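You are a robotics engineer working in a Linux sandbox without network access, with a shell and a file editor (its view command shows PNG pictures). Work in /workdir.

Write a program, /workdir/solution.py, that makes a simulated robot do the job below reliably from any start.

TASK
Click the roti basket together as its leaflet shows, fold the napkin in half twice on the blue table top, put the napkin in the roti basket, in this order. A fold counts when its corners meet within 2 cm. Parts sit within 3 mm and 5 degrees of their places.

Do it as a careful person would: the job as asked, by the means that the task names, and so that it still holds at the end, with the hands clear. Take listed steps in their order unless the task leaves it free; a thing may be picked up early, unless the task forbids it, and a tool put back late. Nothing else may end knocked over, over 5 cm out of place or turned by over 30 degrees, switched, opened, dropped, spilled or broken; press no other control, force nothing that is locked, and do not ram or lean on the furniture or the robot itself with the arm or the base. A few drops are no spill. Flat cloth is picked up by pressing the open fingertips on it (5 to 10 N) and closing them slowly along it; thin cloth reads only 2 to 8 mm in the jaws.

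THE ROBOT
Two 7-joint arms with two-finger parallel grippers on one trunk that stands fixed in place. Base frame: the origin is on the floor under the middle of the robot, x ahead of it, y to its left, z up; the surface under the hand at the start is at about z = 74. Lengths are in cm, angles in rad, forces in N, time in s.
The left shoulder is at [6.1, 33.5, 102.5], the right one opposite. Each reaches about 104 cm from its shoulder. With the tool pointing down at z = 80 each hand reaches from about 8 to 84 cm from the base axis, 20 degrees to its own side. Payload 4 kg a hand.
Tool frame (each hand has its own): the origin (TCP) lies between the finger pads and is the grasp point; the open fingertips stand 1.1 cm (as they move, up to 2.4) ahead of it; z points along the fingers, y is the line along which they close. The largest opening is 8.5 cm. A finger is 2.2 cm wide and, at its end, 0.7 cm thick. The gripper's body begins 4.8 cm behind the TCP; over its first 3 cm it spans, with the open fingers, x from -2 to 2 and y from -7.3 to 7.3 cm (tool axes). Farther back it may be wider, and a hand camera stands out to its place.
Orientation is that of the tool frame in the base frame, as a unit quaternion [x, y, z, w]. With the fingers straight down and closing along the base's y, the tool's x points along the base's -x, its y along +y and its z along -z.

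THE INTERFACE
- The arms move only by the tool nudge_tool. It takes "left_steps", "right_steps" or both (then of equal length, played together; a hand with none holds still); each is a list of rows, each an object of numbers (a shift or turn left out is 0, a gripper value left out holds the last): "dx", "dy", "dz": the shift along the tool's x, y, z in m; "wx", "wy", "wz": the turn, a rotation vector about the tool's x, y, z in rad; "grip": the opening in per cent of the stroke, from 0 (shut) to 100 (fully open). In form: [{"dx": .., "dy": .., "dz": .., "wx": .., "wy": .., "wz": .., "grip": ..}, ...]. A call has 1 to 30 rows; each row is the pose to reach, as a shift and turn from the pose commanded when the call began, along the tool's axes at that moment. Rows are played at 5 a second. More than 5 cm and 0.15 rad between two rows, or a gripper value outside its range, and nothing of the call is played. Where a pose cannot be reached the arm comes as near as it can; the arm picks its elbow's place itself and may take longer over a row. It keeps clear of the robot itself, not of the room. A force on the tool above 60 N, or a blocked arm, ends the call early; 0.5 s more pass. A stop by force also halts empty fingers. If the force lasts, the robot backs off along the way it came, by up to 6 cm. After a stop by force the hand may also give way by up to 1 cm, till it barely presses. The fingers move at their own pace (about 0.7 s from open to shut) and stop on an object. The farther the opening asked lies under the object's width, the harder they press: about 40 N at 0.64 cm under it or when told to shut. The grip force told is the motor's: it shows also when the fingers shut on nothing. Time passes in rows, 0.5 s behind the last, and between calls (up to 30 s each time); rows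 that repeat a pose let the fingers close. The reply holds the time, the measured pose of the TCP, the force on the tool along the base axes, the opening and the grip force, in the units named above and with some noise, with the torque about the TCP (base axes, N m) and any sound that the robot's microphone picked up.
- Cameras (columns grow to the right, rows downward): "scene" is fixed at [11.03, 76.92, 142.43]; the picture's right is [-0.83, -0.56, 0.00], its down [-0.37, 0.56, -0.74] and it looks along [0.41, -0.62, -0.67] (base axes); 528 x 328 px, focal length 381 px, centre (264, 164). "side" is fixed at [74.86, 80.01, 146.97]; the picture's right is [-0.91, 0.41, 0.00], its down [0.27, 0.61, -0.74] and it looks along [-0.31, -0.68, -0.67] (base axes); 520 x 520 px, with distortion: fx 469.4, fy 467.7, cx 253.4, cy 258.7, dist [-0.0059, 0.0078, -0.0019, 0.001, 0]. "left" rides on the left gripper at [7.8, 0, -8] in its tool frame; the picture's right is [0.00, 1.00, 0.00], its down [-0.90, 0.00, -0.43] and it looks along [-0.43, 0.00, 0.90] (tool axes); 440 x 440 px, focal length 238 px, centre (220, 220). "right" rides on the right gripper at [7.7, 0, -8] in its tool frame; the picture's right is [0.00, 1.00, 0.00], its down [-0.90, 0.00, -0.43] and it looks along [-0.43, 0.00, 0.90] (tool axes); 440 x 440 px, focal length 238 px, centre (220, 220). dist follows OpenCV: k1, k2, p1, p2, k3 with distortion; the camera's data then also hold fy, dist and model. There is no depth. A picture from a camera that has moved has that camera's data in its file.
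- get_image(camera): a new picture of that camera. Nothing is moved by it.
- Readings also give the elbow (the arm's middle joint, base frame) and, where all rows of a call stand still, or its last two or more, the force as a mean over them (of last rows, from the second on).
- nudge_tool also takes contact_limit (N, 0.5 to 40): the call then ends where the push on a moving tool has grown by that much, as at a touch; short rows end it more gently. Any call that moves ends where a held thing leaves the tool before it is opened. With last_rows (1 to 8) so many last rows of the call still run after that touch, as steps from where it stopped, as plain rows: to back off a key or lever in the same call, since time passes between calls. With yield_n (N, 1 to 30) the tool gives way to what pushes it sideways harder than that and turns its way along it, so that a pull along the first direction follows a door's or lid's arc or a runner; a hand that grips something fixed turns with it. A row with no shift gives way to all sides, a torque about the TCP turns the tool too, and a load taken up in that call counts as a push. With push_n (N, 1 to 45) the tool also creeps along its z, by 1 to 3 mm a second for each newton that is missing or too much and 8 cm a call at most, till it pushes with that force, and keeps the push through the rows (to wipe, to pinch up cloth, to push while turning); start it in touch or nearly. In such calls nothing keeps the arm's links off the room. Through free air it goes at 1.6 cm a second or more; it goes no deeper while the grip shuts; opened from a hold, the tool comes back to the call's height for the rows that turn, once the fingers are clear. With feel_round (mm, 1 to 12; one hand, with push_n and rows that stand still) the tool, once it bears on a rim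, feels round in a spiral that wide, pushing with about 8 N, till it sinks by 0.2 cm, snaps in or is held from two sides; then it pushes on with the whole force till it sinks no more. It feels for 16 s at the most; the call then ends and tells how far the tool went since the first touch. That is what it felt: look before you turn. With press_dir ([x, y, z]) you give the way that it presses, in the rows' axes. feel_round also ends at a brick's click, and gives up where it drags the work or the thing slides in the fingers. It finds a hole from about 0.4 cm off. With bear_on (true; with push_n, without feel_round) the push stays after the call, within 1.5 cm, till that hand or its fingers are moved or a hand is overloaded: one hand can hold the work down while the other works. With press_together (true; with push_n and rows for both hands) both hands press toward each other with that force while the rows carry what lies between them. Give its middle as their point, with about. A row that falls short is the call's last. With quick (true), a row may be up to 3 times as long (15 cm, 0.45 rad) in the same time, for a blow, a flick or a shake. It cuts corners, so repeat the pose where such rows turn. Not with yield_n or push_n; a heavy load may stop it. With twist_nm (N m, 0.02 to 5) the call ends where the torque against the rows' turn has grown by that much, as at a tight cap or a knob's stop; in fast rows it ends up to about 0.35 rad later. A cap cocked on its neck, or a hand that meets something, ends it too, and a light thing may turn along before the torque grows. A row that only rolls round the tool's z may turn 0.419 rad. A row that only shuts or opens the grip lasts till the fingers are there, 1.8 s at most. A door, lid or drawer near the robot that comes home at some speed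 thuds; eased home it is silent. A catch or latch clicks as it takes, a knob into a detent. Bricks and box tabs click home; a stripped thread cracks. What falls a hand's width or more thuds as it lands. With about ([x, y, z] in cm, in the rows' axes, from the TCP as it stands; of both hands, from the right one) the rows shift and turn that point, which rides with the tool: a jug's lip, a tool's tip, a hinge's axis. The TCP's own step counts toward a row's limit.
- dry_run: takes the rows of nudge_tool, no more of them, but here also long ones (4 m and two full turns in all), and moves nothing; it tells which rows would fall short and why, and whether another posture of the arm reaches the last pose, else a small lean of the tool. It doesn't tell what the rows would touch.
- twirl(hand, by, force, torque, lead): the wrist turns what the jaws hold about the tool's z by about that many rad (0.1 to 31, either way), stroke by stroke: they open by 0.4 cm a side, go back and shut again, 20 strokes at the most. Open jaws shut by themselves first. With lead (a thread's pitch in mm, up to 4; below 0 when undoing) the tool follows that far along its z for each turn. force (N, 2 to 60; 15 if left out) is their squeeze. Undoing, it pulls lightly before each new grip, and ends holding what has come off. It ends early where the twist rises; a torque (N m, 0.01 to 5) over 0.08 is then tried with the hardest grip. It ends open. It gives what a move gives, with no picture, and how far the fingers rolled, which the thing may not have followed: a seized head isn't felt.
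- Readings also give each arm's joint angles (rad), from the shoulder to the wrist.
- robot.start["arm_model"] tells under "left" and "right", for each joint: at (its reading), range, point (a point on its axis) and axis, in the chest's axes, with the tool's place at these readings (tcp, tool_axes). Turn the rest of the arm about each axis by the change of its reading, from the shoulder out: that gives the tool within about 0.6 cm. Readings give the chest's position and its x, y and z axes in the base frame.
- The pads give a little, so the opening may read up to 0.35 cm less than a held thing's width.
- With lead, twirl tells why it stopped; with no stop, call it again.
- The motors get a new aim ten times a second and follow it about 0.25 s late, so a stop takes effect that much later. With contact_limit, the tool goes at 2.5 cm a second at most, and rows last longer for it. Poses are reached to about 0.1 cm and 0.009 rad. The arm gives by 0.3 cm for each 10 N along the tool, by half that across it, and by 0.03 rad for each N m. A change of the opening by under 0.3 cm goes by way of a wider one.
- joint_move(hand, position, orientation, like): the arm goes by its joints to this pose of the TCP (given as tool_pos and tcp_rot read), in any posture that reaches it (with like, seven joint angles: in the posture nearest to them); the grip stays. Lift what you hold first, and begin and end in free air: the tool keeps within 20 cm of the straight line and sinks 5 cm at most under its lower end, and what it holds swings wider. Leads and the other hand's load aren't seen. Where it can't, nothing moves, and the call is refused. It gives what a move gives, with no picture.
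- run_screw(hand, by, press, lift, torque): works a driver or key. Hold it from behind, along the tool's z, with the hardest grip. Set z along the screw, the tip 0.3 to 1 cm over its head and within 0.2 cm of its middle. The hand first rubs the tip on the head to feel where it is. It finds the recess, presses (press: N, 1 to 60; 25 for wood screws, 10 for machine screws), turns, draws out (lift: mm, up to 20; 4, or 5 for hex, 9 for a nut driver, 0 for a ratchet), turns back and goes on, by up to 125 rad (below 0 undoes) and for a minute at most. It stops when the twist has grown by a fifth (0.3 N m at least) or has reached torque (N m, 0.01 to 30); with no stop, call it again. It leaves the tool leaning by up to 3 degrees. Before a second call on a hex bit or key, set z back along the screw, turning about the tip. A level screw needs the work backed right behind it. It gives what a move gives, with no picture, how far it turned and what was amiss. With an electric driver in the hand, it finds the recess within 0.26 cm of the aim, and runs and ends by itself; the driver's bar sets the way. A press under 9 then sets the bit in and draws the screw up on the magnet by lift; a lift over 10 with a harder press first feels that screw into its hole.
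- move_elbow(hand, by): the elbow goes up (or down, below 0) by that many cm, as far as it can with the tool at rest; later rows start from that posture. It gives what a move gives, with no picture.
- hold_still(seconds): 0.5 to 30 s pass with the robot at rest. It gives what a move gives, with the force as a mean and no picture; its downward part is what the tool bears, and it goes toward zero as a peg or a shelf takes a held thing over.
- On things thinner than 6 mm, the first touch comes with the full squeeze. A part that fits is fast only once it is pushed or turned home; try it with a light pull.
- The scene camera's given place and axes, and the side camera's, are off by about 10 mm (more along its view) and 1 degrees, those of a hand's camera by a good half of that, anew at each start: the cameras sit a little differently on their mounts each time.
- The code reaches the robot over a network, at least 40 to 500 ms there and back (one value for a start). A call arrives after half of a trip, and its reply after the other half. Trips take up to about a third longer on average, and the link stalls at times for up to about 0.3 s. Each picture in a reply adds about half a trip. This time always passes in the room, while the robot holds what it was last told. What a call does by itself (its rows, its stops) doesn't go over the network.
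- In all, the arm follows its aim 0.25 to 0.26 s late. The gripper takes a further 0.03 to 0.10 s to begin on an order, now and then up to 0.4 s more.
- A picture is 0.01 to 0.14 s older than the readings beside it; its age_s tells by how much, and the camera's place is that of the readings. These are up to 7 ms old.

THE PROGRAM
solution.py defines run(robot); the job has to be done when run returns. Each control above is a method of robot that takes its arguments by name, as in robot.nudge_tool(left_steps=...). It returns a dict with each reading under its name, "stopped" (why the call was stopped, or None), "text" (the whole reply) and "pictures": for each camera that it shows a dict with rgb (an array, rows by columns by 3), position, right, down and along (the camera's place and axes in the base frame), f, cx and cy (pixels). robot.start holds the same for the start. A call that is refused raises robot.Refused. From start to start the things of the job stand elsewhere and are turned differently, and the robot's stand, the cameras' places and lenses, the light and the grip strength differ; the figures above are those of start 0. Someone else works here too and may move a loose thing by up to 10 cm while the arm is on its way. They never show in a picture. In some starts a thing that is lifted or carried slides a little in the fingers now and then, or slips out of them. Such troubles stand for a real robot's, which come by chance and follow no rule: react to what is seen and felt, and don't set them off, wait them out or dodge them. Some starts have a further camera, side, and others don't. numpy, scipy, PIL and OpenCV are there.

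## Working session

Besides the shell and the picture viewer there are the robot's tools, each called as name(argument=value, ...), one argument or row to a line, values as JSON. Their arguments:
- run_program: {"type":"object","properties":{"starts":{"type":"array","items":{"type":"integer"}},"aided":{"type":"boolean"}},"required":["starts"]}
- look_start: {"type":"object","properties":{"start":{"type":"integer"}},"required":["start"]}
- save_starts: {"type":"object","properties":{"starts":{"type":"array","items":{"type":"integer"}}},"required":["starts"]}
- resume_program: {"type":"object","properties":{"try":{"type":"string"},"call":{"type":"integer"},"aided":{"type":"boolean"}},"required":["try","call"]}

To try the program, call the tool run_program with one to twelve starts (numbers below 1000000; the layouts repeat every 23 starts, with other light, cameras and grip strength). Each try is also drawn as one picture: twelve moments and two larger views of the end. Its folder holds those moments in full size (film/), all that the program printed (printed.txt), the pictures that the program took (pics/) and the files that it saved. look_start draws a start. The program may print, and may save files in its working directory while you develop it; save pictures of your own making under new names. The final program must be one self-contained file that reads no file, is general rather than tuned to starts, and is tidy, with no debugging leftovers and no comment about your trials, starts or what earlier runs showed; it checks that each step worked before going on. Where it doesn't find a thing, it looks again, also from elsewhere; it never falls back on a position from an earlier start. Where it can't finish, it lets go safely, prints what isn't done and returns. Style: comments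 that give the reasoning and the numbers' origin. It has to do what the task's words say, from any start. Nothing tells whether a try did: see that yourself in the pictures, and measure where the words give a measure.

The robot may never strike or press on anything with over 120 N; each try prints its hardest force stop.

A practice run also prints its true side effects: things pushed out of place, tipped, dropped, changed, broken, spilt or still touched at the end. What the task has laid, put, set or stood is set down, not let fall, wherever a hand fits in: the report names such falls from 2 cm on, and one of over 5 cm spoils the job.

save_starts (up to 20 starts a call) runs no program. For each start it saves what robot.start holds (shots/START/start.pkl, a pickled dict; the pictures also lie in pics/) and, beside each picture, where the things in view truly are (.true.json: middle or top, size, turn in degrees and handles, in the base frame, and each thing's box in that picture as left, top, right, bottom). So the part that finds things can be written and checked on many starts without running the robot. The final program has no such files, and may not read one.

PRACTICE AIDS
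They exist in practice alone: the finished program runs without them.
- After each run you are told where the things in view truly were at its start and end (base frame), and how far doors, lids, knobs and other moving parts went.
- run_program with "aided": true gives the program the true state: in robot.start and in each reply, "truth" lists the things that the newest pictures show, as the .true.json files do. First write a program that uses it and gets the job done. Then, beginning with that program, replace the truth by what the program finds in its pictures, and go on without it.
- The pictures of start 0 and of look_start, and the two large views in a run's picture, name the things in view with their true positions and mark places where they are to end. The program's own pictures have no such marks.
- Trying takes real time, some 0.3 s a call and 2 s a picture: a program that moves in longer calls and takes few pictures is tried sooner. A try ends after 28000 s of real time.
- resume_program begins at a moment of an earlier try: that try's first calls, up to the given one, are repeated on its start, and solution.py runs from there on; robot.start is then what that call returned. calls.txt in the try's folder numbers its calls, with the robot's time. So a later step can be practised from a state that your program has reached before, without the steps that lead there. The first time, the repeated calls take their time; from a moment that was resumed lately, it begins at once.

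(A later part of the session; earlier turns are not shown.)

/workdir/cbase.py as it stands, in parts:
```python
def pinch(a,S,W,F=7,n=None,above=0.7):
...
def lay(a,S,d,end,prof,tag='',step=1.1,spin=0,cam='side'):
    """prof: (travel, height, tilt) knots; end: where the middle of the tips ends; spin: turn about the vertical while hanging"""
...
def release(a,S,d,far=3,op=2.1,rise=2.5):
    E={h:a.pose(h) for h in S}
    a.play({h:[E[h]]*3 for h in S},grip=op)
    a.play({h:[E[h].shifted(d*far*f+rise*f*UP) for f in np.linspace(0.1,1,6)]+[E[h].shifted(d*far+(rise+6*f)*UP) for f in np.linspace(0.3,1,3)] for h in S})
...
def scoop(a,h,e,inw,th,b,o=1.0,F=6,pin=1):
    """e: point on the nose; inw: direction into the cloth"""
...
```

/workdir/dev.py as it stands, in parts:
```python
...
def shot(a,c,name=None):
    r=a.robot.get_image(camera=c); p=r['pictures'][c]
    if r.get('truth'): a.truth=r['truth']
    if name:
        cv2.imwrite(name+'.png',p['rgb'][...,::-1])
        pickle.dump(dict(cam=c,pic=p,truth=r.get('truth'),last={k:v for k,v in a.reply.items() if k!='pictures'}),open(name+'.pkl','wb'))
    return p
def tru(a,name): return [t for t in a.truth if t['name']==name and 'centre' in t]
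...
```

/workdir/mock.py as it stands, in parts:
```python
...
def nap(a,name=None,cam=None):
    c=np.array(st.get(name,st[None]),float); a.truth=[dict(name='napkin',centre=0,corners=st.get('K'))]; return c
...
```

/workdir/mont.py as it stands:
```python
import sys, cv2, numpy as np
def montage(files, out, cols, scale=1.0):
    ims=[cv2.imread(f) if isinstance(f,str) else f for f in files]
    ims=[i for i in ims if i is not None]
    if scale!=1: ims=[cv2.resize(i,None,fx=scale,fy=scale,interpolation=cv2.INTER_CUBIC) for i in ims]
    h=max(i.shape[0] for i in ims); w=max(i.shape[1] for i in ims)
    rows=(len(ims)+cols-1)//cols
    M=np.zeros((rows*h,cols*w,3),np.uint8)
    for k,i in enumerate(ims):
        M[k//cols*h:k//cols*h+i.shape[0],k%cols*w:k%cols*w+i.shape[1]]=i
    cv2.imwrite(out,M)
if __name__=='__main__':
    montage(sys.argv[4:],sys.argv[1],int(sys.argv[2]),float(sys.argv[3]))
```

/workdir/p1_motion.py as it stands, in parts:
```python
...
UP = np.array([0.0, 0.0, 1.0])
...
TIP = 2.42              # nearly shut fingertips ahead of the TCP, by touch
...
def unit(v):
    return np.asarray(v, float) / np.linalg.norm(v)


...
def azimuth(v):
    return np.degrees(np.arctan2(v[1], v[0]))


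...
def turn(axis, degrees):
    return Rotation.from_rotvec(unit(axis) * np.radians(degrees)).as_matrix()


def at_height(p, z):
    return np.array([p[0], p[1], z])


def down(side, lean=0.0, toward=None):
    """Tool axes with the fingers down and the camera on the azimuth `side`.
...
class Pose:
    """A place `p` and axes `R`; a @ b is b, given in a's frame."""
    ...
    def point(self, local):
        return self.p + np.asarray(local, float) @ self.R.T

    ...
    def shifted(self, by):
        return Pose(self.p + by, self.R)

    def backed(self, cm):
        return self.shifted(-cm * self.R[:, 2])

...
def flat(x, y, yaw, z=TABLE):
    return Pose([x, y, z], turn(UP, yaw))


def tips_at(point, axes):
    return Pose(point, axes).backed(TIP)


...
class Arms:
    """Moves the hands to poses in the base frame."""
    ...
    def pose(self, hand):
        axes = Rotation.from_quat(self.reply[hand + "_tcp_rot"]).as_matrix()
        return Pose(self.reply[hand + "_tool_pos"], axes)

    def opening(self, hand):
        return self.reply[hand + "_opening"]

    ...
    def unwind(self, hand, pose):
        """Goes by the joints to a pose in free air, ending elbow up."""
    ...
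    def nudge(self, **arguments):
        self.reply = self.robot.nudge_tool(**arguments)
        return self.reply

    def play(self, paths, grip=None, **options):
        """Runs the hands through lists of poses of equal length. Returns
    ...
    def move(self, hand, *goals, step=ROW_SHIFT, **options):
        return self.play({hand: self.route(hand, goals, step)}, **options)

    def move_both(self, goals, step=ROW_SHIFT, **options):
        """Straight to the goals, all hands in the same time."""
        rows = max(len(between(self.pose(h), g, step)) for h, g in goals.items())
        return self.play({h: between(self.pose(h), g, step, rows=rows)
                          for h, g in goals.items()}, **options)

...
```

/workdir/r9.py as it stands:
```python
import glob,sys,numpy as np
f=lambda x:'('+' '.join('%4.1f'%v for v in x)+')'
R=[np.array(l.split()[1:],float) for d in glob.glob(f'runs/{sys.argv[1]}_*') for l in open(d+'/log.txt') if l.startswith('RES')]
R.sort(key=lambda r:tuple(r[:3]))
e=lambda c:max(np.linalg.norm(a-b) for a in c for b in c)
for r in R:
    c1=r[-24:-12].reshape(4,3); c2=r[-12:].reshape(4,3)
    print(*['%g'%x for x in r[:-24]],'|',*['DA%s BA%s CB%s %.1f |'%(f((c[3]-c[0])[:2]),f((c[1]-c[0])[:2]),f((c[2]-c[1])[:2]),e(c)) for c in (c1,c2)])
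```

```bash
cd /workdir; cat >> cbase.py <<'EOF'
def twofold(a,O,end=180,ins=3,flatten=True,dr=0):
    h,g='right','left'; W=4.2
    a.unwind('left',Pose([48,24,92],down(60))); a.unwind('right',Pose([48,-12,92],down(-60)))
    A,B,C,D=nap(a)
    ml,mr=(A+D)/2,(B+C)/2; u=unit(at_height(ml-mr,0)); yaw=azimuth(u); d=np.cross(UP,u)
    S={'left':tips_at(ml-ins*u,down(yaw)),'right':tips_at(mr+ins*u,down(yaw+180))}
    a.move_both({h:S[h].shifted(5*UP) for h in S},grip=W)
    pinch(a,S,W,n=12); a.nudge(left_steps=[{}]*2,right_steps=[{}]*2)
    lay(a,S,d,O,[(0,17,0),(21,0.6,0)]); release(a,[g],d)
    a.move(g,Pose([42,44,94],down(80))); c1=nap(a,'f1')
    R0=S[h].R; r=np.linalg.norm(ml-mr)/2-ins
    def at(t,z): return tips_at(O+turn(UP,t)@(-u)*(np.sqrt(r*r-max(0,z-1.6)**2)+dr*t/180)+z*UP,turn(UP,t)@R0)
    def go(*K,n=6): a.play({h:[at(*(np.array(k0)+f*(np.array(k1)-k0))) for k0,k1 in zip(K,K[1:]) for f in np.linspace(0,1,2+int(max(abs(k1[0]-k0[0])/n,abs(k1[1]-k0[1])/(n/4))))[1:]]})
    E=(end,1.6); go((0,0.7),(15,4),(45,6),(135,6),(end-15,4),E); c2=nap(a,'a0')
    M=at(*E).point([0,0,TIP]); R=at(*E).R
    T=lambda s,z,t=0,w=0:tips_at(at_height(M,74+z)+d*s+w*u,turn(np.cross(UP,-d),-t)@R)
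    a.move(h,T(0,1.6),T(0,1.6),grip=1.5); a.move(h,T(0.5,3),T(1,6),step=0.8)
    if flatten:
        a.move(h,T(-1,5),grip=0); a.move(h,T(-0.5,2.5),T(1.3,1.0),step=0.6); a.nudge(right_steps=[{}]*8,push_n=3)
        P=a.pose(h); a.play({h:[P.shifted(d*f) for f in np.linspace(0.2,1.2,6)]},push_n=2)
        a.move(h,a.pose(h).shifted(6*UP),step=1.5)
    c4=nap(a,'pr'); print('RES',0,end,ins,dr,*c2.ravel(),*c4.ravel())
    a.move(h,Pose(O-d*2+22*UP,down(0))); shot(a,h,'over')
    return u,d,c4
EOF
cat > c15.py <<'EOF'
def main(robot,k):
    a=Arms(robot); h='right'; V=k//2; O=np.array([39,8,74.])
    u,d,c4=twofold(a,O,end=(179,181)[k%2])
    K=np.array(tru(a,'napkin')[0]['corners']); nose=np.sort((K-O)@u)[:2].mean(); print('K',K.tolist(),nose)
    O=O+nose*u+d*((c4[0]-O)@d+12.6)
    e,inw,th,b={0:(O-5.5*d,u,5,3.3),1:(O-5.5*d,u,12,3),2:(O+1.0*d+0.3*u,unit(u-d),10,4.2),3:(O-9.5*d,u,12,3.5),4:(O-5.5*d,u,12,3.5),5:(O+2*d+7*u,-d,12,4)}[V]
    if V==1:
        Q=tips_at(O+12*u-5.5*d+1.2*UP,down(90,-20)); a.move('left',Q.shifted(5*UP),grip=0); a.move('left',Q); a.nudge(left_steps=[{}]*8,push_n=6,bear_on=True)
    P=scoop(a,h,e,inw,th,b); op=a.opening(h)
    if V==1: a.move('left',Q.shifted(5*UP),Pose([42,44,94],down(80)))
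    c5=nap(a,'pin3'); print('RES',1,V,op,k,*c4.ravel(),*c5.ravel())
    Bk=flat(50.5,-26.1,-97); H=7
    T=lambda s,w,z,th,y=0:tips_at(Bk.point([s,w,z]),down(-7+y,th,83+y))
    if V==2: K1=[T(-19,-2,H-1,th,-10),T(-12,1,H,th,5),T(-4,1,H,th/2,-10)]; K2=[T(2,-2.5,5,0,-35),T(6.5,-6.5,2.5,0,-45)]
    elif V==5: K1=[T(-28,-14,4,th,-50),T(-18,-4,H-1,th,-20),T(-12,0,H,th),T(-4,0,H-0.5,th/2)]; K2=[T(2,0,5,0),T(6,0,2.5,0)]
    elif V==4: K1=[T(-18,0,H-1,0),T(-12,0,H,-15),T(-4,0,H-0.5,-30)]; K2=[T(2,0,5,-40),T(6,0,2.5,-40)]
    else:
        w=3*(V==3); K1=[T(-18,w,H-1,th),T(-12,w,H,th),T(-4,w,H-0.5,th/2)]; K2=[T(2,w,5,0),T(6,w,2.5,0)]
    a.move(h,P.shifted(3*UP-2*inw),*K1[:-2],step=1.2); c6=nap(a,'lift3'); print('RES',2,V,op,k,*c5.ravel(),*c6.ravel())
    a.move(h,*K1[-2:],step=1.2); c7=nap(a,'rim3')
    a.move(h,*K2,step=1.2); c8=nap(a,'laid3')
    a.move(h,K2[-1],K2[-1],grip=2.5); a.move(h,K2[-1].backed(3),T(4,0,15,0),step=1); c9=nap(a,'f3'); shot(a,h,'f3r')
    print('RES',3,V,op,k,*c4.ravel(),*c9.ravel())
EOF
cat p1_motion.py dev.py cbase.py c15.py > solution.py; for k in 2 4 8 10; do python mock.py 5 $k "{None:[[36.2,22.2,74],[37.6,-8,74],[68,-7.3,74],[66.6,23,74]],'pr':[[51,23,74]]*4,'K':[[36,8,74],[52,8,74],[52,23,74],[36,23,74]]}" | grep -v RES; done
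```

```text
K [[36, 8, 74], [52, 8, 74], [52, 23, 74], [36, 23, 74]] -0.23115752945465567
K [[36, 8, 74], [52, 8, 74], [52, 23, 74], [36, 23, 74]] -0.23115752945465567
K [[36, 8, 74], [52, 8, 74], [52, 23, 74], [36, 23, 74]] -0.23115752945465567
K [[36, 8, 74], [52, 8, 74], [52, 23, 74], [36, 23, 74]] -0.23115752945465567
(25, 'right') 1.07 [37.84 14.72 83.69] [ 55.53  47.81 158.14]
(26, 'right') 1.13 [37.84 14.72 77.89] [ 54.63  40.73 160.84]
(27, 'right') 1.13 [37.84 14.72 77.89] [ 54.63  40.73 160.84]
(28, 'right') 1.13 [37.84 14.72 77.89] [ 54.63  40.73 160.84]
(29, 'right') 1.09 [38.27 14.74 80.71] [ 55.21  44.29 158.96]
```

run_program(
  starts=[5,28,51,74,97,120,143,166,189,212,235,258],
  aided=true,
)

```text
start 5: the program ran to its end; ended at 111 s after 45 calls; force stops 0; side effects: none; picture: runs/031_start5/film.png
truly, at the start (base frame, cm): roti basket middle [50.5, -26.1, 76.2], turned -97.0 degrees; steam grid middle [44.1, 32.6, 74.8], turned -93.0 degrees; steam grid middle [46.0, 51.4, 74.8], turned 115.0 degrees; basket handle middle [63.0, 43.8, 77.2], turned -90.0 degrees; rim trim middle [33.7, -25.5, 74.6], turned -94.0 degrees; basket handle middle [63.0, 36.8, 77.2], turned -90.0 degrees; rim trim middle [73.1, -18.4, 74.6], turned 63.0 degrees; napkin middle [52.6, 7.2, 74.0], its own corners [[36.2, 22.2, 74.1], [37.6, -8.0, 74.1], [68.0, -7.3, 74.2], [66.6, 23.0, 74.1]], 100% lying open; blue table top top [65.0, 3.3, 74.0], turned -90.0 degrees; roti basket top [50.5, -26.1, 75.2], turned -97.0 degrees; roti basket leaflet middle [83.1, 13.9, 87.3], turned -92.0 degrees
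truly, at the end (base frame, cm): roti basket middle [50.5, -26.1, 76.2], turned -97.0 degrees; steam grid middle [44.1, 32.6, 74.8], turned -93.0 degrees; steam grid middle [46.0, 51.4, 74.8], turned 115.0 degrees; basket handle middle [63.0, 43.8, 77.2], turned -90.0 degrees; rim trim middle [33.7, -25.5, 74.6], turned -94.0 degrees; basket handle middle [63.0, 36.8, 77.2], turned -90.0 degrees; rim trim middle [73.1, -18.4, 74.6], turned 63.0 degrees; napkin middle [50.2, -28.1, 75.0], its own corners [[59.0, -20.6, 74.5], [58.0, -23.3, 75.0], [57.4, -21.7, 74.7], [58.2, -22.0, 74.6]], 27% lying open; blue table top top [65.0, 3.3, 74.0], turned -90.0 degrees; roti basket top [50.5, -26.1, 75.2], turned -97.0 degrees

start 28: the program ran to its end; ended at 110 s after 45 calls; force stops 0; side effects: none; picture: runs/031_start28/film.png
truly, at the start (base frame, cm): roti basket middle [50.5, -26.1, 76.2], turned -97.0 degrees; steam grid middle [44.1, 32.6, 74.8], turned -93.0 degrees; steam grid middle [46.0, 51.4, 74.8], turned 115.0 degrees; basket handle middle [63.0, 43.8, 77.2], turned -90.0 degrees; rim trim middle [33.7, -25.5, 74.6], turned -94.0 degrees; basket handle middle [63.0, 36.8, 77.2], turned -90.0 degrees; rim trim middle [73.1, -18.4, 74.6], turned 63.0 degrees; napkin middle [52.6, 7.2, 74.0], its own corners [[36.2, 22.2, 74.1], [37.6, -8.0, 74.1], [68.0, -7.3, 74.2], [66.6, 23.0, 74.1]], 100% lying open; blue table top top [65.0, 3.3, 74.0], turned -90.0 degrees; roti basket top [50.5, -26.1, 75.2], turned -97.0 degrees
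truly, at the end (base frame, cm): roti basket middle [50.5, -26.1, 76.2], turned -97.0 degrees; steam grid middle [44.1, 32.6, 74.8], turned -93.0 degrees; steam grid middle [46.0, 51.4, 74.8], turned 115.0 degrees; basket handle middle [63.0, 43.8, 77.2], turned -90.0 degrees; rim trim middle [33.7, -25.5, 74.6], turned -94.0 degrees; basket handle middle [63.0, 36.8, 77.2], turned -90.0 degrees; rim trim middle [73.1, -18.4, 74.6], turned 63.0 degrees; napkin middle [50.2, -28.1, 75.0], its own corners [[59.3, -21.2, 74.5], [58.0, -23.2, 74.9], [57.5, -21.7, 74.7], [58.2, -21.9, 74.6]], 27% lying open; blue table top top [65.0, 3.3, 74.0], turned -90.0 degrees; roti basket top [50.5, -26.1, 75.2], turned -97.0 degrees

start 51: the program ran to its end; ended at 114 s after 49 calls; force stops 0; side effects: none; picture: runs/031_start51/film.png
truly, at the start (base frame, cm): roti basket middle [50.4, -26.1, 76.2], turned -97.0 degrees; steam grid middle [44.1, 32.6, 74.8], turned -93.0 degrees; steam grid middle [46.0, 51.3, 74.8], turned 115.0 degrees; basket handle middle [63.0, 43.7, 77.2], turned -90.0 degrees; rim trim middle [33.7, -25.5, 74.6], turned -94.0 degrees; basket handle middle [63.0, 36.8, 77.2], turned -90.0 degrees; rim trim middle [73.1, -18.4, 74.6], turned 63.0 degrees; napkin middle [52.6, 7.2, 74.0], its own corners [[36.3, 22.2, 74.1], [37.6, -8.1, 74.1], [68.0, -7.3, 74.2], [66.6, 22.9, 74.1]], 100% lying open; blue table top top [65.0, 3.3, 74.0], turned -90.0 degrees; roti basket top [50.4, -26.1, 75.2], turned -97.0 degrees; roti basket leaflet middle [83.1, 13.9, 87.3], turned -92.0 degrees
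truly, at the end (base frame, cm): roti basket middle [50.4, -26.1, 76.2], turned -97.0 degrees; steam grid middle [44.1, 32.6, 74.8], turned -93.0 degrees; steam grid middle [46.0, 51.3, 74.8], turned 115.0 degrees; basket handle middle [63.0, 43.7, 77.2], turned -90.0 degrees; rim trim middle [33.7, -25.5, 74.6], turned -94.0 degrees; basket handle middle [63.0, 36.8, 77.2], turned -90.0 degrees; rim trim middle [73.1, -18.4, 74.6], turned 63.0 degrees; napkin middle [51.2, -24.9, 75.3], its own corners [[56.7, -16.9, 74.5], [59.4, -23.3, 75.7], [54.9, -16.7, 78.4], [57.5, -17.0, 76.7]], 29% lying open; blue table top top [65.0, 3.3, 74.0], turned -90.0 degrees; roti basket top [50.4, -26.1, 75.2], turned -97.0 degrees

start 74: the program ran to its end; ended at 120 s after 49 calls; force stops 0; side effects: none; picture: runs/031_start74/film.png
truly, at the start (base frame, cm): roti basket middle [50.5, -26.1, 76.2], turned -97.0 degrees; steam grid middle [44.1, 32.6, 74.8], turned -93.0 degrees; steam grid middle [46.0, 51.4, 74.8], turned 115.0 degrees; basket handle middle [63.0, 43.8, 77.2], turned -90.0 degrees; rim trim middle [33.7, -25.5, 74.6], turned -94.0 degrees; basket handle middle [63.0, 36.8, 77.2], turned -90.0 degrees; rim trim middle [73.1, -18.4, 74.6], turned 63.0 degrees; napkin middle [52.6, 7.2, 74.0], its own corners [[36.2, 22.2, 74.1], [37.6, -8.0, 74.1], [68.0, -7.3, 74.2], [66.6, 23.0, 74.1]], 100% lying open; blue table top top [65.0, 3.3, 74.0], turned -90.0 degrees; roti basket top [50.5, -26.1, 75.2], turned -97.0 degrees; roti basket leaflet middle [83.1, 13.9, 87.3], turned -92.0 degrees
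truly, at the end (base frame, cm): roti basket middle [50.5, -26.1, 76.2], turned -97.0 degrees; steam grid middle [44.1, 32.6, 74.8], turned -93.0 degrees; steam grid middle [46.0, 51.4, 74.8], turned 115.0 degrees; basket handle middle [63.0, 43.8, 77.2], turned -90.0 degrees; rim trim middle [33.7, -25.5, 74.6], turned -94.0 degrees; basket handle middle [63.0, 36.8, 77.2], turned -90.0 degrees; rim trim middle [73.1, -18.4, 74.6], turned 63.0 degrees; napkin middle [50.0, -27.7, 75.0], its own corners [[58.6, -20.9, 74.5], [57.3, -22.3, 74.9], [57.0, -20.9, 74.7], [57.8, -21.0, 74.6]], 26% lying open; blue table top top [65.0, 3.3, 74.0], turned -90.0 degrees; roti basket top [50.5, -26.1, 75.2], turned -97.0 degrees

start 97: the program ran to its end; ended at 114 s after 45 calls; force stops 0; side effects: none; picture: runs/031_start97/film.png
truly, at the start (base frame, cm): roti basket middle [50.5, -26.1, 76.2], turned -97.0 degrees; steam grid middle [44.1, 32.6, 74.8], turned -93.0 degrees; steam grid middle [46.0, 51.4, 74.8], turned 115.0 degrees; basket handle middle [63.0, 43.8, 77.2], turned -90.0 degrees; rim trim middle [33.7, -25.5, 74.6], turned -94.0 degrees; basket handle middle [63.0, 36.8, 77.2], turned -90.0 degrees; rim trim middle [73.1, -18.4, 74.6], turned 63.0 degrees; napkin middle [52.6, 7.2, 74.0], its own corners [[36.2, 22.2, 74.1], [37.6, -8.0, 74.1], [68.0, -7.3, 74.2], [66.6, 23.0, 74.1]], 100% lying open; blue table top top [65.0, 3.3, 74.0], turned -90.0 degrees; roti basket top [50.5, -26.1, 75.2], turned -97.0 degrees; roti basket leaflet middle [83.1, 13.9, 87.3], turned -92.0 degrees
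truly, at the end (base frame, cm): roti basket middle [50.5, -26.1, 76.2], turned -97.0 degrees; steam grid middle [44.1, 32.6, 74.8], turned -93.0 degrees; steam grid middle [46.0, 51.4, 74.8], turned 115.0 degrees; basket handle middle [63.0, 43.8, 77.2], turned -90.0 degrees; rim trim middle [33.7, -25.5, 74.6], turned -94.0 degrees; basket handle middle [63.0, 36.8, 77.2], turned -90.0 degrees; rim trim middle [73.1, -18.4, 74.6], turned 63.0 degrees; napkin middle [47.6, -28.6, 75.1], its own corners [[55.7, -21.8, 74.5], [54.4, -21.7, 74.9], [54.2, -21.0, 74.5], [54.7, -21.8, 74.6]], 26% lying open; blue table top top [65.0, 3.3, 74.0], turned -90.0 degrees; roti basket top [50.5, -26.1, 75.2], turned -97.0 degrees

start 120: the program ran to its end; ended at 121 s after 45 calls; force stops 0; side effects: none; picture: runs/031_start120/film.png
truly, at the start (base frame, cm): roti basket middle [50.5, -26.1, 76.2], turned -97.0 degrees; steam grid middle [44.1, 32.6, 74.8], turned -93.0 degrees; steam grid middle [46.0, 51.4, 74.8], turned 115.0 degrees; basket handle middle [63.0, 43.8, 77.2], turned -90.0 degrees; rim trim middle [33.7, -25.5, 74.6], turned -94.0 degrees; basket handle middle [63.0, 36.8, 77.2], turned -90.0 degrees; rim trim middle [73.1, -18.4, 74.6], turned 63.0 degrees; napkin middle [52.6, 7.2, 74.0], its own corners [[36.2, 22.2, 74.1], [37.6, -8.0, 74.1], [68.0, -7.3, 74.2], [66.6, 23.0, 74.1]], 100% lying open; blue table top top [65.0, 3.3, 74.0], turned -90.0 degrees; roti basket top [50.5, -26.1, 75.2], turned -97.0 degrees; roti basket leaflet middle [83.1, 13.9, 87.3], turned -92.0 degrees
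truly, at the end (base frame, cm): roti basket middle [50.5, -26.1, 76.2], turned -97.0 degrees; steam grid middle [44.1, 32.6, 74.8], turned -93.0 degrees; steam grid middle [46.0, 51.4, 74.8], turned 115.0 degrees; basket handle middle [63.0, 43.8, 77.2], turned -90.0 degrees; rim trim middle [33.7, -25.5, 74.6], turned -94.0 degrees; basket handle middle [63.0, 36.8, 77.2], turned -90.0 degrees; rim trim middle [73.1, -18.4, 74.6], turned 63.0 degrees; napkin middle [47.6, -28.8, 75.2], its own corners [[55.1, -21.6, 74.5], [54.8, -22.6, 75.1], [53.7, -20.9, 74.5], [54.4, -21.9, 74.6]], 25% lying open; blue table top top [65.0, 3.3, 74.0], turned -90.0 degrees; roti basket top [50.5, -26.1, 75.2], turned -97.0 degrees

start 143: the program ran to its end; ended at 117 s after 45 calls; force stops 0; side effects: none; picture: runs/031_start143/film.png
truly, at the start (base frame, cm): roti basket middle [50.5, -26.1, 76.2], turned -97.0 degrees; steam grid middle [44.1, 32.6, 74.8], turned -93.0 degrees; steam grid middle [46.0, 51.4, 74.8], turned 115.0 degrees; basket handle middle [63.0, 43.8, 77.2], turned -90.0 degrees; rim trim middle [33.7, -25.5, 74.6], turned -94.0 degrees; basket handle middle [63.0, 36.8, 77.2], turned -90.0 degrees; rim trim middle [73.1, -18.4, 74.6], turned 63.0 degrees; napkin middle [52.6, 7.2, 74.0], its own corners [[36.2, 22.2, 74.1], [37.6, -8.0, 74.1], [68.0, -7.3, 74.2], [66.6, 23.0, 74.1]], 100% lying open; blue table top top [65.0, 3.3, 74.0], turned -90.0 degrees; roti basket top [50.5, -26.1, 75.2], turned -97.0 degrees; roti basket leaflet middle [83.1, 13.9, 87.3], turned -92.0 degrees
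truly, at the end (base frame, cm): roti basket middle [50.5, -26.1, 76.2], turned -97.0 degrees; steam grid middle [44.1, 32.6, 74.8], turned -93.0 degrees; steam grid middle [46.0, 51.4, 74.8], turned 115.0 degrees; basket handle middle [63.0, 43.8, 77.2], turned -90.0 degrees; rim trim middle [33.7, -25.5, 74.6], turned -94.0 degrees; basket handle middle [63.0, 36.8, 77.2], turned -90.0 degrees; rim trim middle [73.1, -18.4, 74.6], turned 63.0 degrees; napkin middle [50.9, -26.9, 75.2], its own corners [[60.4, -21.6, 74.5], [59.7, -24.4, 75.0], [59.9, -22.9, 74.7], [59.6, -21.5, 74.6]], 26% lying open; blue table top top [65.0, 3.3, 74.0], turned -90.0 degrees; roti basket top [50.5, -26.1, 75.2], turned -97.0 degrees

start 166: the program ran to its end; ended at 134 s after 45 calls; force stops 0; side effects: none; picture: runs/031_start166/film.png
truly, at the start (base frame, cm): roti basket middle [50.4, -26.1, 76.2], turned -97.0 degrees; steam grid middle [44.1, 32.6, 74.8], turned -93.0 degrees; steam grid middle [46.0, 51.3, 74.8], turned 115.0 degrees; basket handle middle [63.0, 43.7, 77.2], turned -90.0 degrees; rim trim middle [33.7, -25.5, 74.6], turned -94.0 degrees; basket handle middle [63.0, 36.8, 77.2], turned -90.0 degrees; rim trim middle [73.1, -18.4, 74.6], turned 63.0 degrees; napkin middle [52.6, 7.2, 74.0], its own corners [[36.3, 22.2, 74.1], [37.6, -8.1, 74.1], [68.0, -7.3, 74.2], [66.6, 22.9, 74.1]], 100% lying open; blue table top top [65.0, 3.3, 74.0], turned -90.0 degrees; roti basket top [50.4, -26.1, 75.2], turned -97.0 degrees; roti basket leaflet middle [83.1, 13.9, 87.3], turned -92.0 degrees
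truly, at the end (base frame, cm): roti basket middle [50.4, -26.1, 76.2], turned -97.0 degrees; steam grid middle [44.1, 32.6, 74.8], turned -93.0 degrees; steam grid middle [46.0, 51.3, 74.8], turned 115.0 degrees; basket handle middle [63.0, 43.7, 77.2], turned -90.0 degrees; rim trim middle [33.7, -25.5, 74.6], turned -94.0 degrees; basket handle middle [63.0, 36.8, 77.2], turned -90.0 degrees; rim trim middle [73.1, -18.4, 74.6], turned 63.0 degrees; napkin middle [49.9, -27.8, 75.1], its own corners [[58.5, -21.0, 74.5], [57.9, -23.3, 74.9], [57.6, -21.6, 74.6], [57.4, -21.0, 74.6]], 26% lying open; blue table top top [65.0, 3.3, 74.0], turned -90.0 degrees; roti basket top [50.4, -26.1, 75.2], turned -97.0 degrees

start 189: the program ran to its end; ended at 124 s after 45 calls; force stops 0; side effects: none; picture: runs/031_start189/film.png
truly, at the start (base frame, cm): roti basket middle [50.4, -26.1, 76.2], turned -97.0 degrees; steam grid middle [44.1, 32.6, 74.8], turned -93.0 degrees; steam grid middle [46.0, 51.3, 74.8], turned 115.0 degrees; basket handle middle [63.0, 43.7, 77.2], turned -90.0 degrees; rim trim middle [33.7, -25.5, 74.6], turned -94.0 degrees; basket handle middle [63.0, 36.8, 77.2], turned -90.0 degrees; rim trim middle [73.1, -18.4, 74.6], turned 63.0 degrees; napkin middle [52.6, 7.2, 74.0], its own corners [[36.3, 22.2, 74.1], [37.6, -8.1, 74.1], [68.0, -7.3, 74.2], [66.6, 22.9, 74.1]], 100% lying open; blue table top top [65.0, 3.3, 74.0], turned -90.0 degrees; roti basket top [50.4, -26.1, 75.2], turned -97.0 degrees
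truly, at the end (base frame, cm): roti basket middle [50.4, -26.1, 76.2], turned -97.0 degrees; steam grid middle [44.1, 32.6, 74.8], turned -93.0 degrees; steam grid middle [46.0, 51.3, 74.8], turned 115.0 degrees; basket handle middle [63.0, 43.7, 77.2], turned -90.0 degrees; rim trim middle [33.7, -25.5, 74.6], turned -94.0 degrees; basket handle middle [63.0, 36.8, 77.2], turned -90.0 degrees; rim trim middle [73.1, -18.4, 74.6], turned 63.0 degrees; napkin middle [50.7, -28.8, 75.0], its own corners [[59.4, -22.1, 74.5], [58.8, -23.9, 75.1], [58.4, -22.5, 74.7], [58.7, -22.5, 74.6]], 26% lying open; blue table top top [65.0, 3.3, 74.0], turned -90.0 degrees; roti basket top [50.4, -26.1, 75.2], turned -97.0 degrees

start 212: the program ran to its end; ended at 119 s after 45 calls; force stops 0; side effects: none; picture: runs/031_start212/film.png
truly, at the start (base frame, cm): roti basket middle [50.5, -26.1, 76.2], turned -97.0 degrees; steam grid middle [44.1, 32.6, 74.8], turned -93.0 degrees; steam grid middle [46.0, 51.4, 74.8], turned 115.0 degrees; basket handle middle [63.0, 43.8, 77.2], turned -90.0 degrees; rim trim middle [33.7, -25.5, 74.6], turned -94.0 degrees; basket handle middle [63.0, 36.8, 77.2], turned -90.0 degrees; rim trim middle [73.1, -18.4, 74.6], turned 63.0 degrees; napkin middle [52.6, 7.2, 74.0], its own corners [[36.2, 22.2, 74.1], [37.6, -8.0, 74.1], [68.0, -7.3, 74.2], [66.6, 23.0, 74.1]], 100% lying open; blue table top top [65.0, 3.3, 74.0], turned -90.0 degrees; roti basket top [50.5, -26.1, 75.2], turned -97.0 degrees; roti basket leaflet middle [83.1, 13.9, 87.3], turned -92.0 degrees
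truly, at the end (base frame, cm): roti basket middle [50.5, -26.1, 76.2], turned -97.0 degrees; steam grid middle [44.1, 32.6, 74.8], turned -93.0 degrees; steam grid middle [46.0, 51.4, 74.8], turned 115.0 degrees; basket handle middle [63.0, 43.8, 77.2], turned -90.0 degrees; rim trim middle [33.7, -25.5, 74.6], turned -94.0 degrees; basket handle middle [63.0, 36.8, 77.2], turned -90.0 degrees; rim trim middle [73.1, -18.4, 74.6], turned 63.0 degrees; napkin middle [49.8, -28.1, 75.1], its own corners [[56.8, -19.9, 74.5], [55.7, -21.0, 74.9], [55.4, -19.4, 74.5], [56.1, -20.7, 74.6]], 27% lying open; blue table top top [65.0, 3.3, 74.0], turned -90.0 degrees; roti basket top [50.5, -26.1, 75.2], turned -97.0 degrees

start 235: the program ran to its end; ended at 111 s after 45 calls; force stops 0; side effects: none; picture: runs/031_start235/film.png
truly, at the start (base frame, cm): roti basket middle [50.5, -26.1, 76.2], turned -97.0 degrees; steam grid middle [44.1, 32.6, 74.8], turned -93.0 degrees; steam grid middle [46.0, 51.4, 74.8], turned 115.0 degrees; basket handle middle [63.0, 43.8, 77.2], turned -90.0 degrees; rim trim middle [33.7, -25.5, 74.6], turned -94.0 degrees; basket handle middle [63.0, 36.8, 77.2], turned -90.0 degrees; rim trim middle [73.1, -18.4, 74.6], turned 63.0 degrees; napkin middle [52.6, 7.2, 74.0], its own corners [[36.2, 22.2, 74.1], [37.6, -8.0, 74.1], [68.0, -7.3, 74.2], [66.6, 23.0, 74.1]], 100% lying open; blue table top top [65.0, 3.3, 74.0], turned -90.0 degrees; roti basket top [50.5, -26.1, 75.2], turned -97.0 degrees
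truly, at the end (base frame, cm): roti basket middle [50.5, -26.1, 76.2], turned -97.0 degrees; steam grid middle [44.1, 32.6, 74.8], turned -93.0 degrees; steam grid middle [46.0, 51.4, 74.8], turned 115.0 degrees; basket handle middle [63.0, 43.8, 77.2], turned -90.0 degrees; rim trim middle [33.7, -25.5, 74.6], turned -94.0 degrees; basket handle middle [63.0, 36.8, 77.2], turned -90.0 degrees; rim trim middle [73.1, -18.4, 74.6], turned 63.0 degrees; napkin middle [50.3, -27.6, 75.1], its own corners [[43.7, -19.0, 74.5], [43.6, -21.2, 74.8], [42.5, -20.7, 74.5], [43.6, -20.6, 74.5]], 27% lying open; blue table top top [65.0, 3.3, 74.0], turned -90.0 degrees; roti basket top [50.5, -26.1, 75.2], turned -97.0 degrees

start 258: the program ran to its end; ended at 110 s after 45 calls; force stops 0; side effects: none; picture: runs/031_start258/film.png
truly, at the start (base frame, cm): roti basket middle [50.5, -26.1, 76.2], turned -97.0 degrees; steam grid middle [44.1, 32.6, 74.8], turned -93.0 degrees; steam grid middle [46.0, 51.4, 74.8], turned 115.0 degrees; basket handle middle [63.0, 43.8, 77.2], turned -90.0 degrees; rim trim middle [33.7, -25.5, 74.6], turned -94.0 degrees; basket handle middle [63.0, 36.8, 77.2], turned -90.0 degrees; rim trim middle [73.1, -18.4, 74.6], turned 63.0 degrees; napkin middle [52.6, 7.2, 74.0], its own corners [[36.2, 22.2, 74.1], [37.6, -8.0, 74.1], [68.0, -7.3, 74.2], [66.6, 23.0, 74.1]], 100% lying open; blue table top top [65.0, 3.3, 74.0], turned -90.0 degrees; roti basket top [50.5, -26.1, 75.2], turned -97.0 degrees; roti basket leaflet middle [83.1, 13.9, 87.3], turned -92.0 degrees
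truly, at the end (base frame, cm): roti basket middle [50.5, -26.1, 76.2], turned -97.0 degrees; steam grid middle [44.1, 32.6, 74.8], turned -93.0 degrees; steam grid middle [46.0, 51.4, 74.8], turned 115.0 degrees; basket handle middle [63.0, 43.8, 77.2], turned -90.0 degrees; rim trim middle [33.7, -25.5, 74.6], turned -94.0 degrees; basket handle middle [63.0, 36.8, 77.2], turned -90.0 degrees; rim trim middle [73.1, -18.4, 74.6], turned 63.0 degrees; napkin middle [51.2, -24.3, 75.2], its own corners [[51.6, -20.1, 80.1], [48.4, -18.5, 74.7], [47.3, -18.8, 74.6], [50.9, -21.8, 74.8]], 30% lying open; blue table top top [65.0, 3.3, 74.0], turned -90.0 degrees; roti basket top [50.5, -26.1, 75.2], turned -97.0 degrees
```

```bash
cd /workdir && python r9.py 031 | cut -c1-140; grep -l Traceback runs/031*/log.txt; python - <<'EOF'
import glob,cv2
from mont import montage
fs=sorted(glob.glob('runs/031*/f3r.png'),key=lambda f:int(f.split('start')[1].split('/')[0]))
montage([cv2.imread(f)[:330] for f in fs],'v/a.png',4,1)
EOF
```

```text
0 179 3 0 | DA(-0.8 -0.3) BA( 0.3 -0.9) CB(-1.1  1.4) 1.8 | DA(-0.8 -0.3) BA(-0.1 -0.5) CB(-0.7  0.9) 1.2 |
0 179 3 0 | DA(-0.6 -0.4) BA( 0.1 -0.7) CB(-0.8  1.2) 1.5 | DA(-0.6 -0.4) BA(-0.2 -0.3) CB(-0.5  0.8) 1.0 |
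0 179 3 0 | DA(-0.5 -0.3) BA( 0.2 -0.6) CB(-1.4  1.6) 2.1 | DA(-0.6 -0.3) BA(-0.6  0.0) CB(-0.6  1.0) 1.6 |
0 179 3 0 | DA( 2.2 -0.3) BA( 3.2 -2.5) CB(-1.0  3.8) 4.1 | DA( 2.2 -0.3) BA( 3.2 -2.4) CB(-1.0  3.7) 4.0 |
0 179 3 0 | DA(-0.7 -0.3) BA( 0.4 -1.1) CB(-1.0  1.4) 1.7 | DA(-0.6 -0.3) BA( 0.0 -0.7) CB(-0.5  1.0) 1.1 |
0 179 3 0 | DA(-0.6 -0.4) BA( 0.5 -0.9) CB(-0.8  1.3) 1.6 | DA(-0.5 -0.4) BA( 0.3 -0.7) CB(-0.5  1.0) 1.1 |
0 181 3 0 | DA(-0.6 -0.4) BA(-0.3 -0.3) CB(-0.9  1.1) 1.5 | DA(-0.5 -0.5) BA(-0.7  0.0) CB(-0.4  0.7) 1.3 |
0 181 3 0 | DA(-0.8 -0.4) BA(-0.3 -0.5) CB(-1.5  1.6) 2.2 | DA(-0.8 -0.4) BA(-1.1  0.2) CB(-0.6  0.8) 2.0 |
0 181 3 0 | DA(-0.6 -0.3) BA( 0.3 -0.5) CB(-0.5  1.0) 1.1 | DA(-0.6 -0.3) BA( 0.1 -0.3) CB(-0.4  0.8) 0.9 |
0 181 3 0 | DA(-0.9 -0.4) BA(-0.1 -0.9) CB(-1.3  1.6) 2.1 | DA(-0.7 -0.4) BA(-0.4 -0.4) CB(-1.0  1.1) 1.6 |
0 181 3 0 | DA(-0.8 -0.3) BA(-0.2 -0.5) CB(-1.0  1.3) 1.7 | DA(-0.8 -0.3) BA(-0.7 -0.1) CB(-0.6  0.8) 1.5 |
0 181 3 0 | DA(-0.4 -0.7) BA( 0.1 -0.6) CB(-1.4  2.4) 2.8 | DA(-0.3 -0.7) BA(-0.6  0.0) CB(-0.6  1.7) 2.6 |
1 0 0.32 0 | DA(-0.6 -0.3) BA(-0.6  0.0) CB(-0.6  1.0) 1.6 | DA(-0.6 -0.3) BA(-0.6 -0.6) CB(-0.7  1.5) 1.7 |
1 0 0.33 1 | DA(-0.8 -0.3) BA(-0.7 -0.1) CB(-0.6  0.8) 1.5 | DA(-0.9 -0.2) BA(-0.9 -0.4) CB(-0.4  1.3) 1.6 |
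1 1 0.19 2 | DA( 2.2 -0.3) BA( 3.2 -2.4) CB(-1.0  3.7) 4.0 | DA( 2.2 -0.1) BA( 3.1 -2.8) CB(-1.0  4.2) 4.3 |
1 1 0.33 3 | DA(-0.5 -0.5) BA(-0.7  0.0) CB(-0.4  0.7) 1.3 | DA(-0.6 -0.4) BA(-0.7 -0.5) CB(-0.3  1.2) 1.3 |
1 2 0.27 5 | DA(-0.7 -0.4) BA(-0.4 -0.4) CB(-1.0  1.1) 1.6 | DA(-0.8 -0.5) BA(-0.5 -0.6) CB(-1.0  1.0) 1.6 |
1 2 0.45 4 | DA(-0.5 -0.4) BA( 0.3 -0.7) CB(-0.5  1.0) 1.1 | DA(-0.5 -0.4) BA( 0.2 -0.6) CB(-0.5  0.8) 1.0 |
1 3 0.33 7 | DA(-0.6 -0.3) BA( 0.1 -0.3) CB(-0.4  0.8) 0.9 | DA(-0.5 -0.4) BA( 1.1 -2.3) CB(-1.0  2.1) 2.6 |
1 3 1.08 6 | DA(-0.6 -0.4) BA(-0.2 -0.3) CB(-0.5  0.8) 1.0 | DA(-0.6 -0.4) BA( 0.9 -2.0) CB(-1.0  1.8) 2.2 |
1 4 0.28 8 | DA(-0.8 -0.3) BA(-0.1 -0.5) CB(-0.7  0.9) 1.2 | DA(-0.8 -0.3) BA(-0.1 -1.5) CB(-0.7  1.5) 1.7 |
1 4 1.08 9 | DA(-0.3 -0.7) BA(-0.6  0.0) CB(-0.6  1.7) 2.6 | DA(-0.3 -0.6) BA(-0.7 -0.2) CB(-0.4  1.7) 2.2 |
1 5 0.18 11 | DA(-0.8 -0.4) BA(-1.1  0.2) CB(-0.6  0.8) 2.0 | DA(-0.7 -0.2) BA(-2.5  0.3) CB( 0.9  0.9) 2.5 |
1 5 0.66 10 | DA(-0.6 -0.3) BA( 0.0 -0.7) CB(-0.5  1.0) 1.1 | DA(-0.6 -0.2) BA(-0.8 -0.9) CB( 0.3  1.3) 1.4 |
2 0 0.32 0 | DA(-0.6 -0.3) BA(-0.6 -0.6) CB(-0.7  1.5) 1.7 | DA(-0.4 -0.7) BA(-0.4 -1.7) CB(-0.8  1.6) 1.8 |
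2 0 0.33 1 | DA(-0.9 -0.2) BA(-0.9 -0.4) CB(-0.4  1.3) 1.6 | DA(-0.6 -0.5) BA(-0.6 -1.5) CB(-0.8  1.5) 1.7 |
2 1 0.19 2 | DA( 2.2 -0.1) BA( 3.1 -2.8) CB(-1.0  4.2) 4.3 | DA( 2.2  0.4) BA( 5.8 -5.4) CB(-4.7  6.9) 8.3 |
2 1 0.33 3 | DA(-0.6 -0.4) BA(-0.7 -0.5) CB(-0.3  1.2) 1.3 | DA(-0.5 -0.5) BA(-0.5 -1.4) CB(-0.4  1.2) 1.5 |
2 2 0.27 5 | DA(-0.8 -0.5) BA(-0.5 -0.6) CB(-1.0  1.0) 1.6 | DA(-0.3 -0.9) BA( 0.0 -1.0) CB(-1.4  0.4) 1.5 |
2 2 0.45 4 | DA(-0.5 -0.4) BA( 0.2 -0.6) CB(-0.5  0.8) 1.0 | DA(-0.2 -0.7) BA( 0.5 -0.6) CB(-0.8  0.4) 0.9 |
2 3 0.33 7 | DA(-0.5 -0.4) BA( 1.1 -2.3) CB(-1.0  2.1) 2.6 | DA(-0.5 -0.5) BA( 1.3 -2.8) CB(-0.9  1.9) 3.1 |
2 3 1.08 6 | DA(-0.6 -0.4) BA( 0.9 -2.0) CB(-1.0  1.8) 2.2 | DA(-0.6 -0.4) BA( 0.8 -3.0) CB(-0.4  1.7) 3.1 |
2 4 0.28 8 | DA(-0.8 -0.3) BA(-0.1 -1.5) CB(-0.7  1.5) 1.7 | DA(-0.7 -0.6) BA(-0.2 -2.1) CB(-0.7  1.5) 2.1 |
2 4 1.08 9 | DA(-0.3 -0.6) BA(-0.7 -0.2) CB(-0.4  1.7) 2.2 | DA(-0.3 -0.8) BA(-0.8 -1.2) CB(-0.5  1.7) 1.8 |
2 5 0.18 11 | DA(-0.7 -0.2) BA(-2.5  0.3) CB( 0.9  0.9) 2.5 | DA(-0.1 -0.9) BA(-1.0 -8.0) CB(-1.0  1.3) 8.1 |
2 5 0.66 10 | DA(-0.6 -0.2) BA(-0.8 -0.9) CB( 0.3  1.3) 1.4 | DA( 0.1 -0.8) BA( 0.6 -1.8) CB(-1.2  1.1) 1.9 |
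3 0 0.32 0 | DA(-0.6 -0.3) BA(-0.6  0.0) CB(-0.6  1.0) 1.6 | DA(-0.8 -1.4) BA(-1.0 -2.7) CB(-0.6  1.6) 2.9 |
3 0 0.33 1 | DA(-0.8 -0.3) BA(-0.7 -0.1) CB(-0.6  0.8) 1.5 | DA(-1.1 -0.7) BA(-1.3 -2.0) CB(-0.5  1.5) 2.4 |
3 1 0.19 2 | DA( 2.2 -0.3) BA( 3.2 -2.4) CB(-1.0  3.7) 4.0 | DA( 0.8 -0.1) BA( 2.7 -6.4) CB(-4.5  6.6) 8.4 |
3 1 0.33 3 | DA(-0.5 -0.5) BA(-0.7  0.0) CB(-0.4  0.7) 1.3 | DA(-0.8 -0.1) BA(-1.3 -1.4) CB(-0.3  1.4) 2.0 |
3 2 0.27 5 | DA(-0.7 -0.4) BA(-0.4 -0.4) CB(-1.0  1.1) 1.6 | DA(-0.7 -0.3) BA(-0.3 -1.0) CB(-1.1  1.7) 2.1 |
3 2 0.45 4 | DA(-0.5 -0.4) BA( 0.3 -0.7) CB(-0.5  1.0) 1.1 | DA(-1.0  0.0) BA(-1.3  0.1) CB(-0.2  0.7) 1.7 |
3 3 0.33 7 | DA(-0.6 -0.3) BA( 0.1 -0.3) CB(-0.4  0.8) 0.9 | DA(-1.1  0.0) BA(-0.6 -2.3) CB(-0.3  1.7) 2.4 |
3 3 1.08 6 | DA(-0.6 -0.4) BA(-0.2 -0.3) CB(-0.5  0.8) 1.0 | DA(-0.8  0.1) BA(-0.7 -2.8) CB( 0.2  1.5) 2.9 |
3 4 0.28 8 | DA(-0.8 -0.3) BA(-0.1 -0.5) CB(-0.7  0.9) 1.2 | DA(-0.7 -0.4) BA(-0.6 -1.8) CB(-0.4  1.4) 2.0 |
3 4 1.08 9 | DA(-0.3 -0.7) BA(-0.6  0.0) CB(-0.6  1.7) 2.6 | DA(-0.7 -0.8) BA(-1.1 -1.1) CB(-0.3  1.6) 1.7 |
3 5 0.18 11 | DA(-0.8 -0.4) BA(-1.1  0.2) CB(-0.6  0.8) 2.0 | DA(-0.7 -1.7) BA(-3.2  1.6) CB(-1.1 -0.3) 7.1 |
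3 5 0.66 10 | DA(-0.6 -0.3) BA( 0.0 -0.7) CB(-0.5  1.0) 1.1 | DA(-0.1 -1.6) BA(-0.1 -2.2) CB(-1.1  0.5) 2.2 |
```

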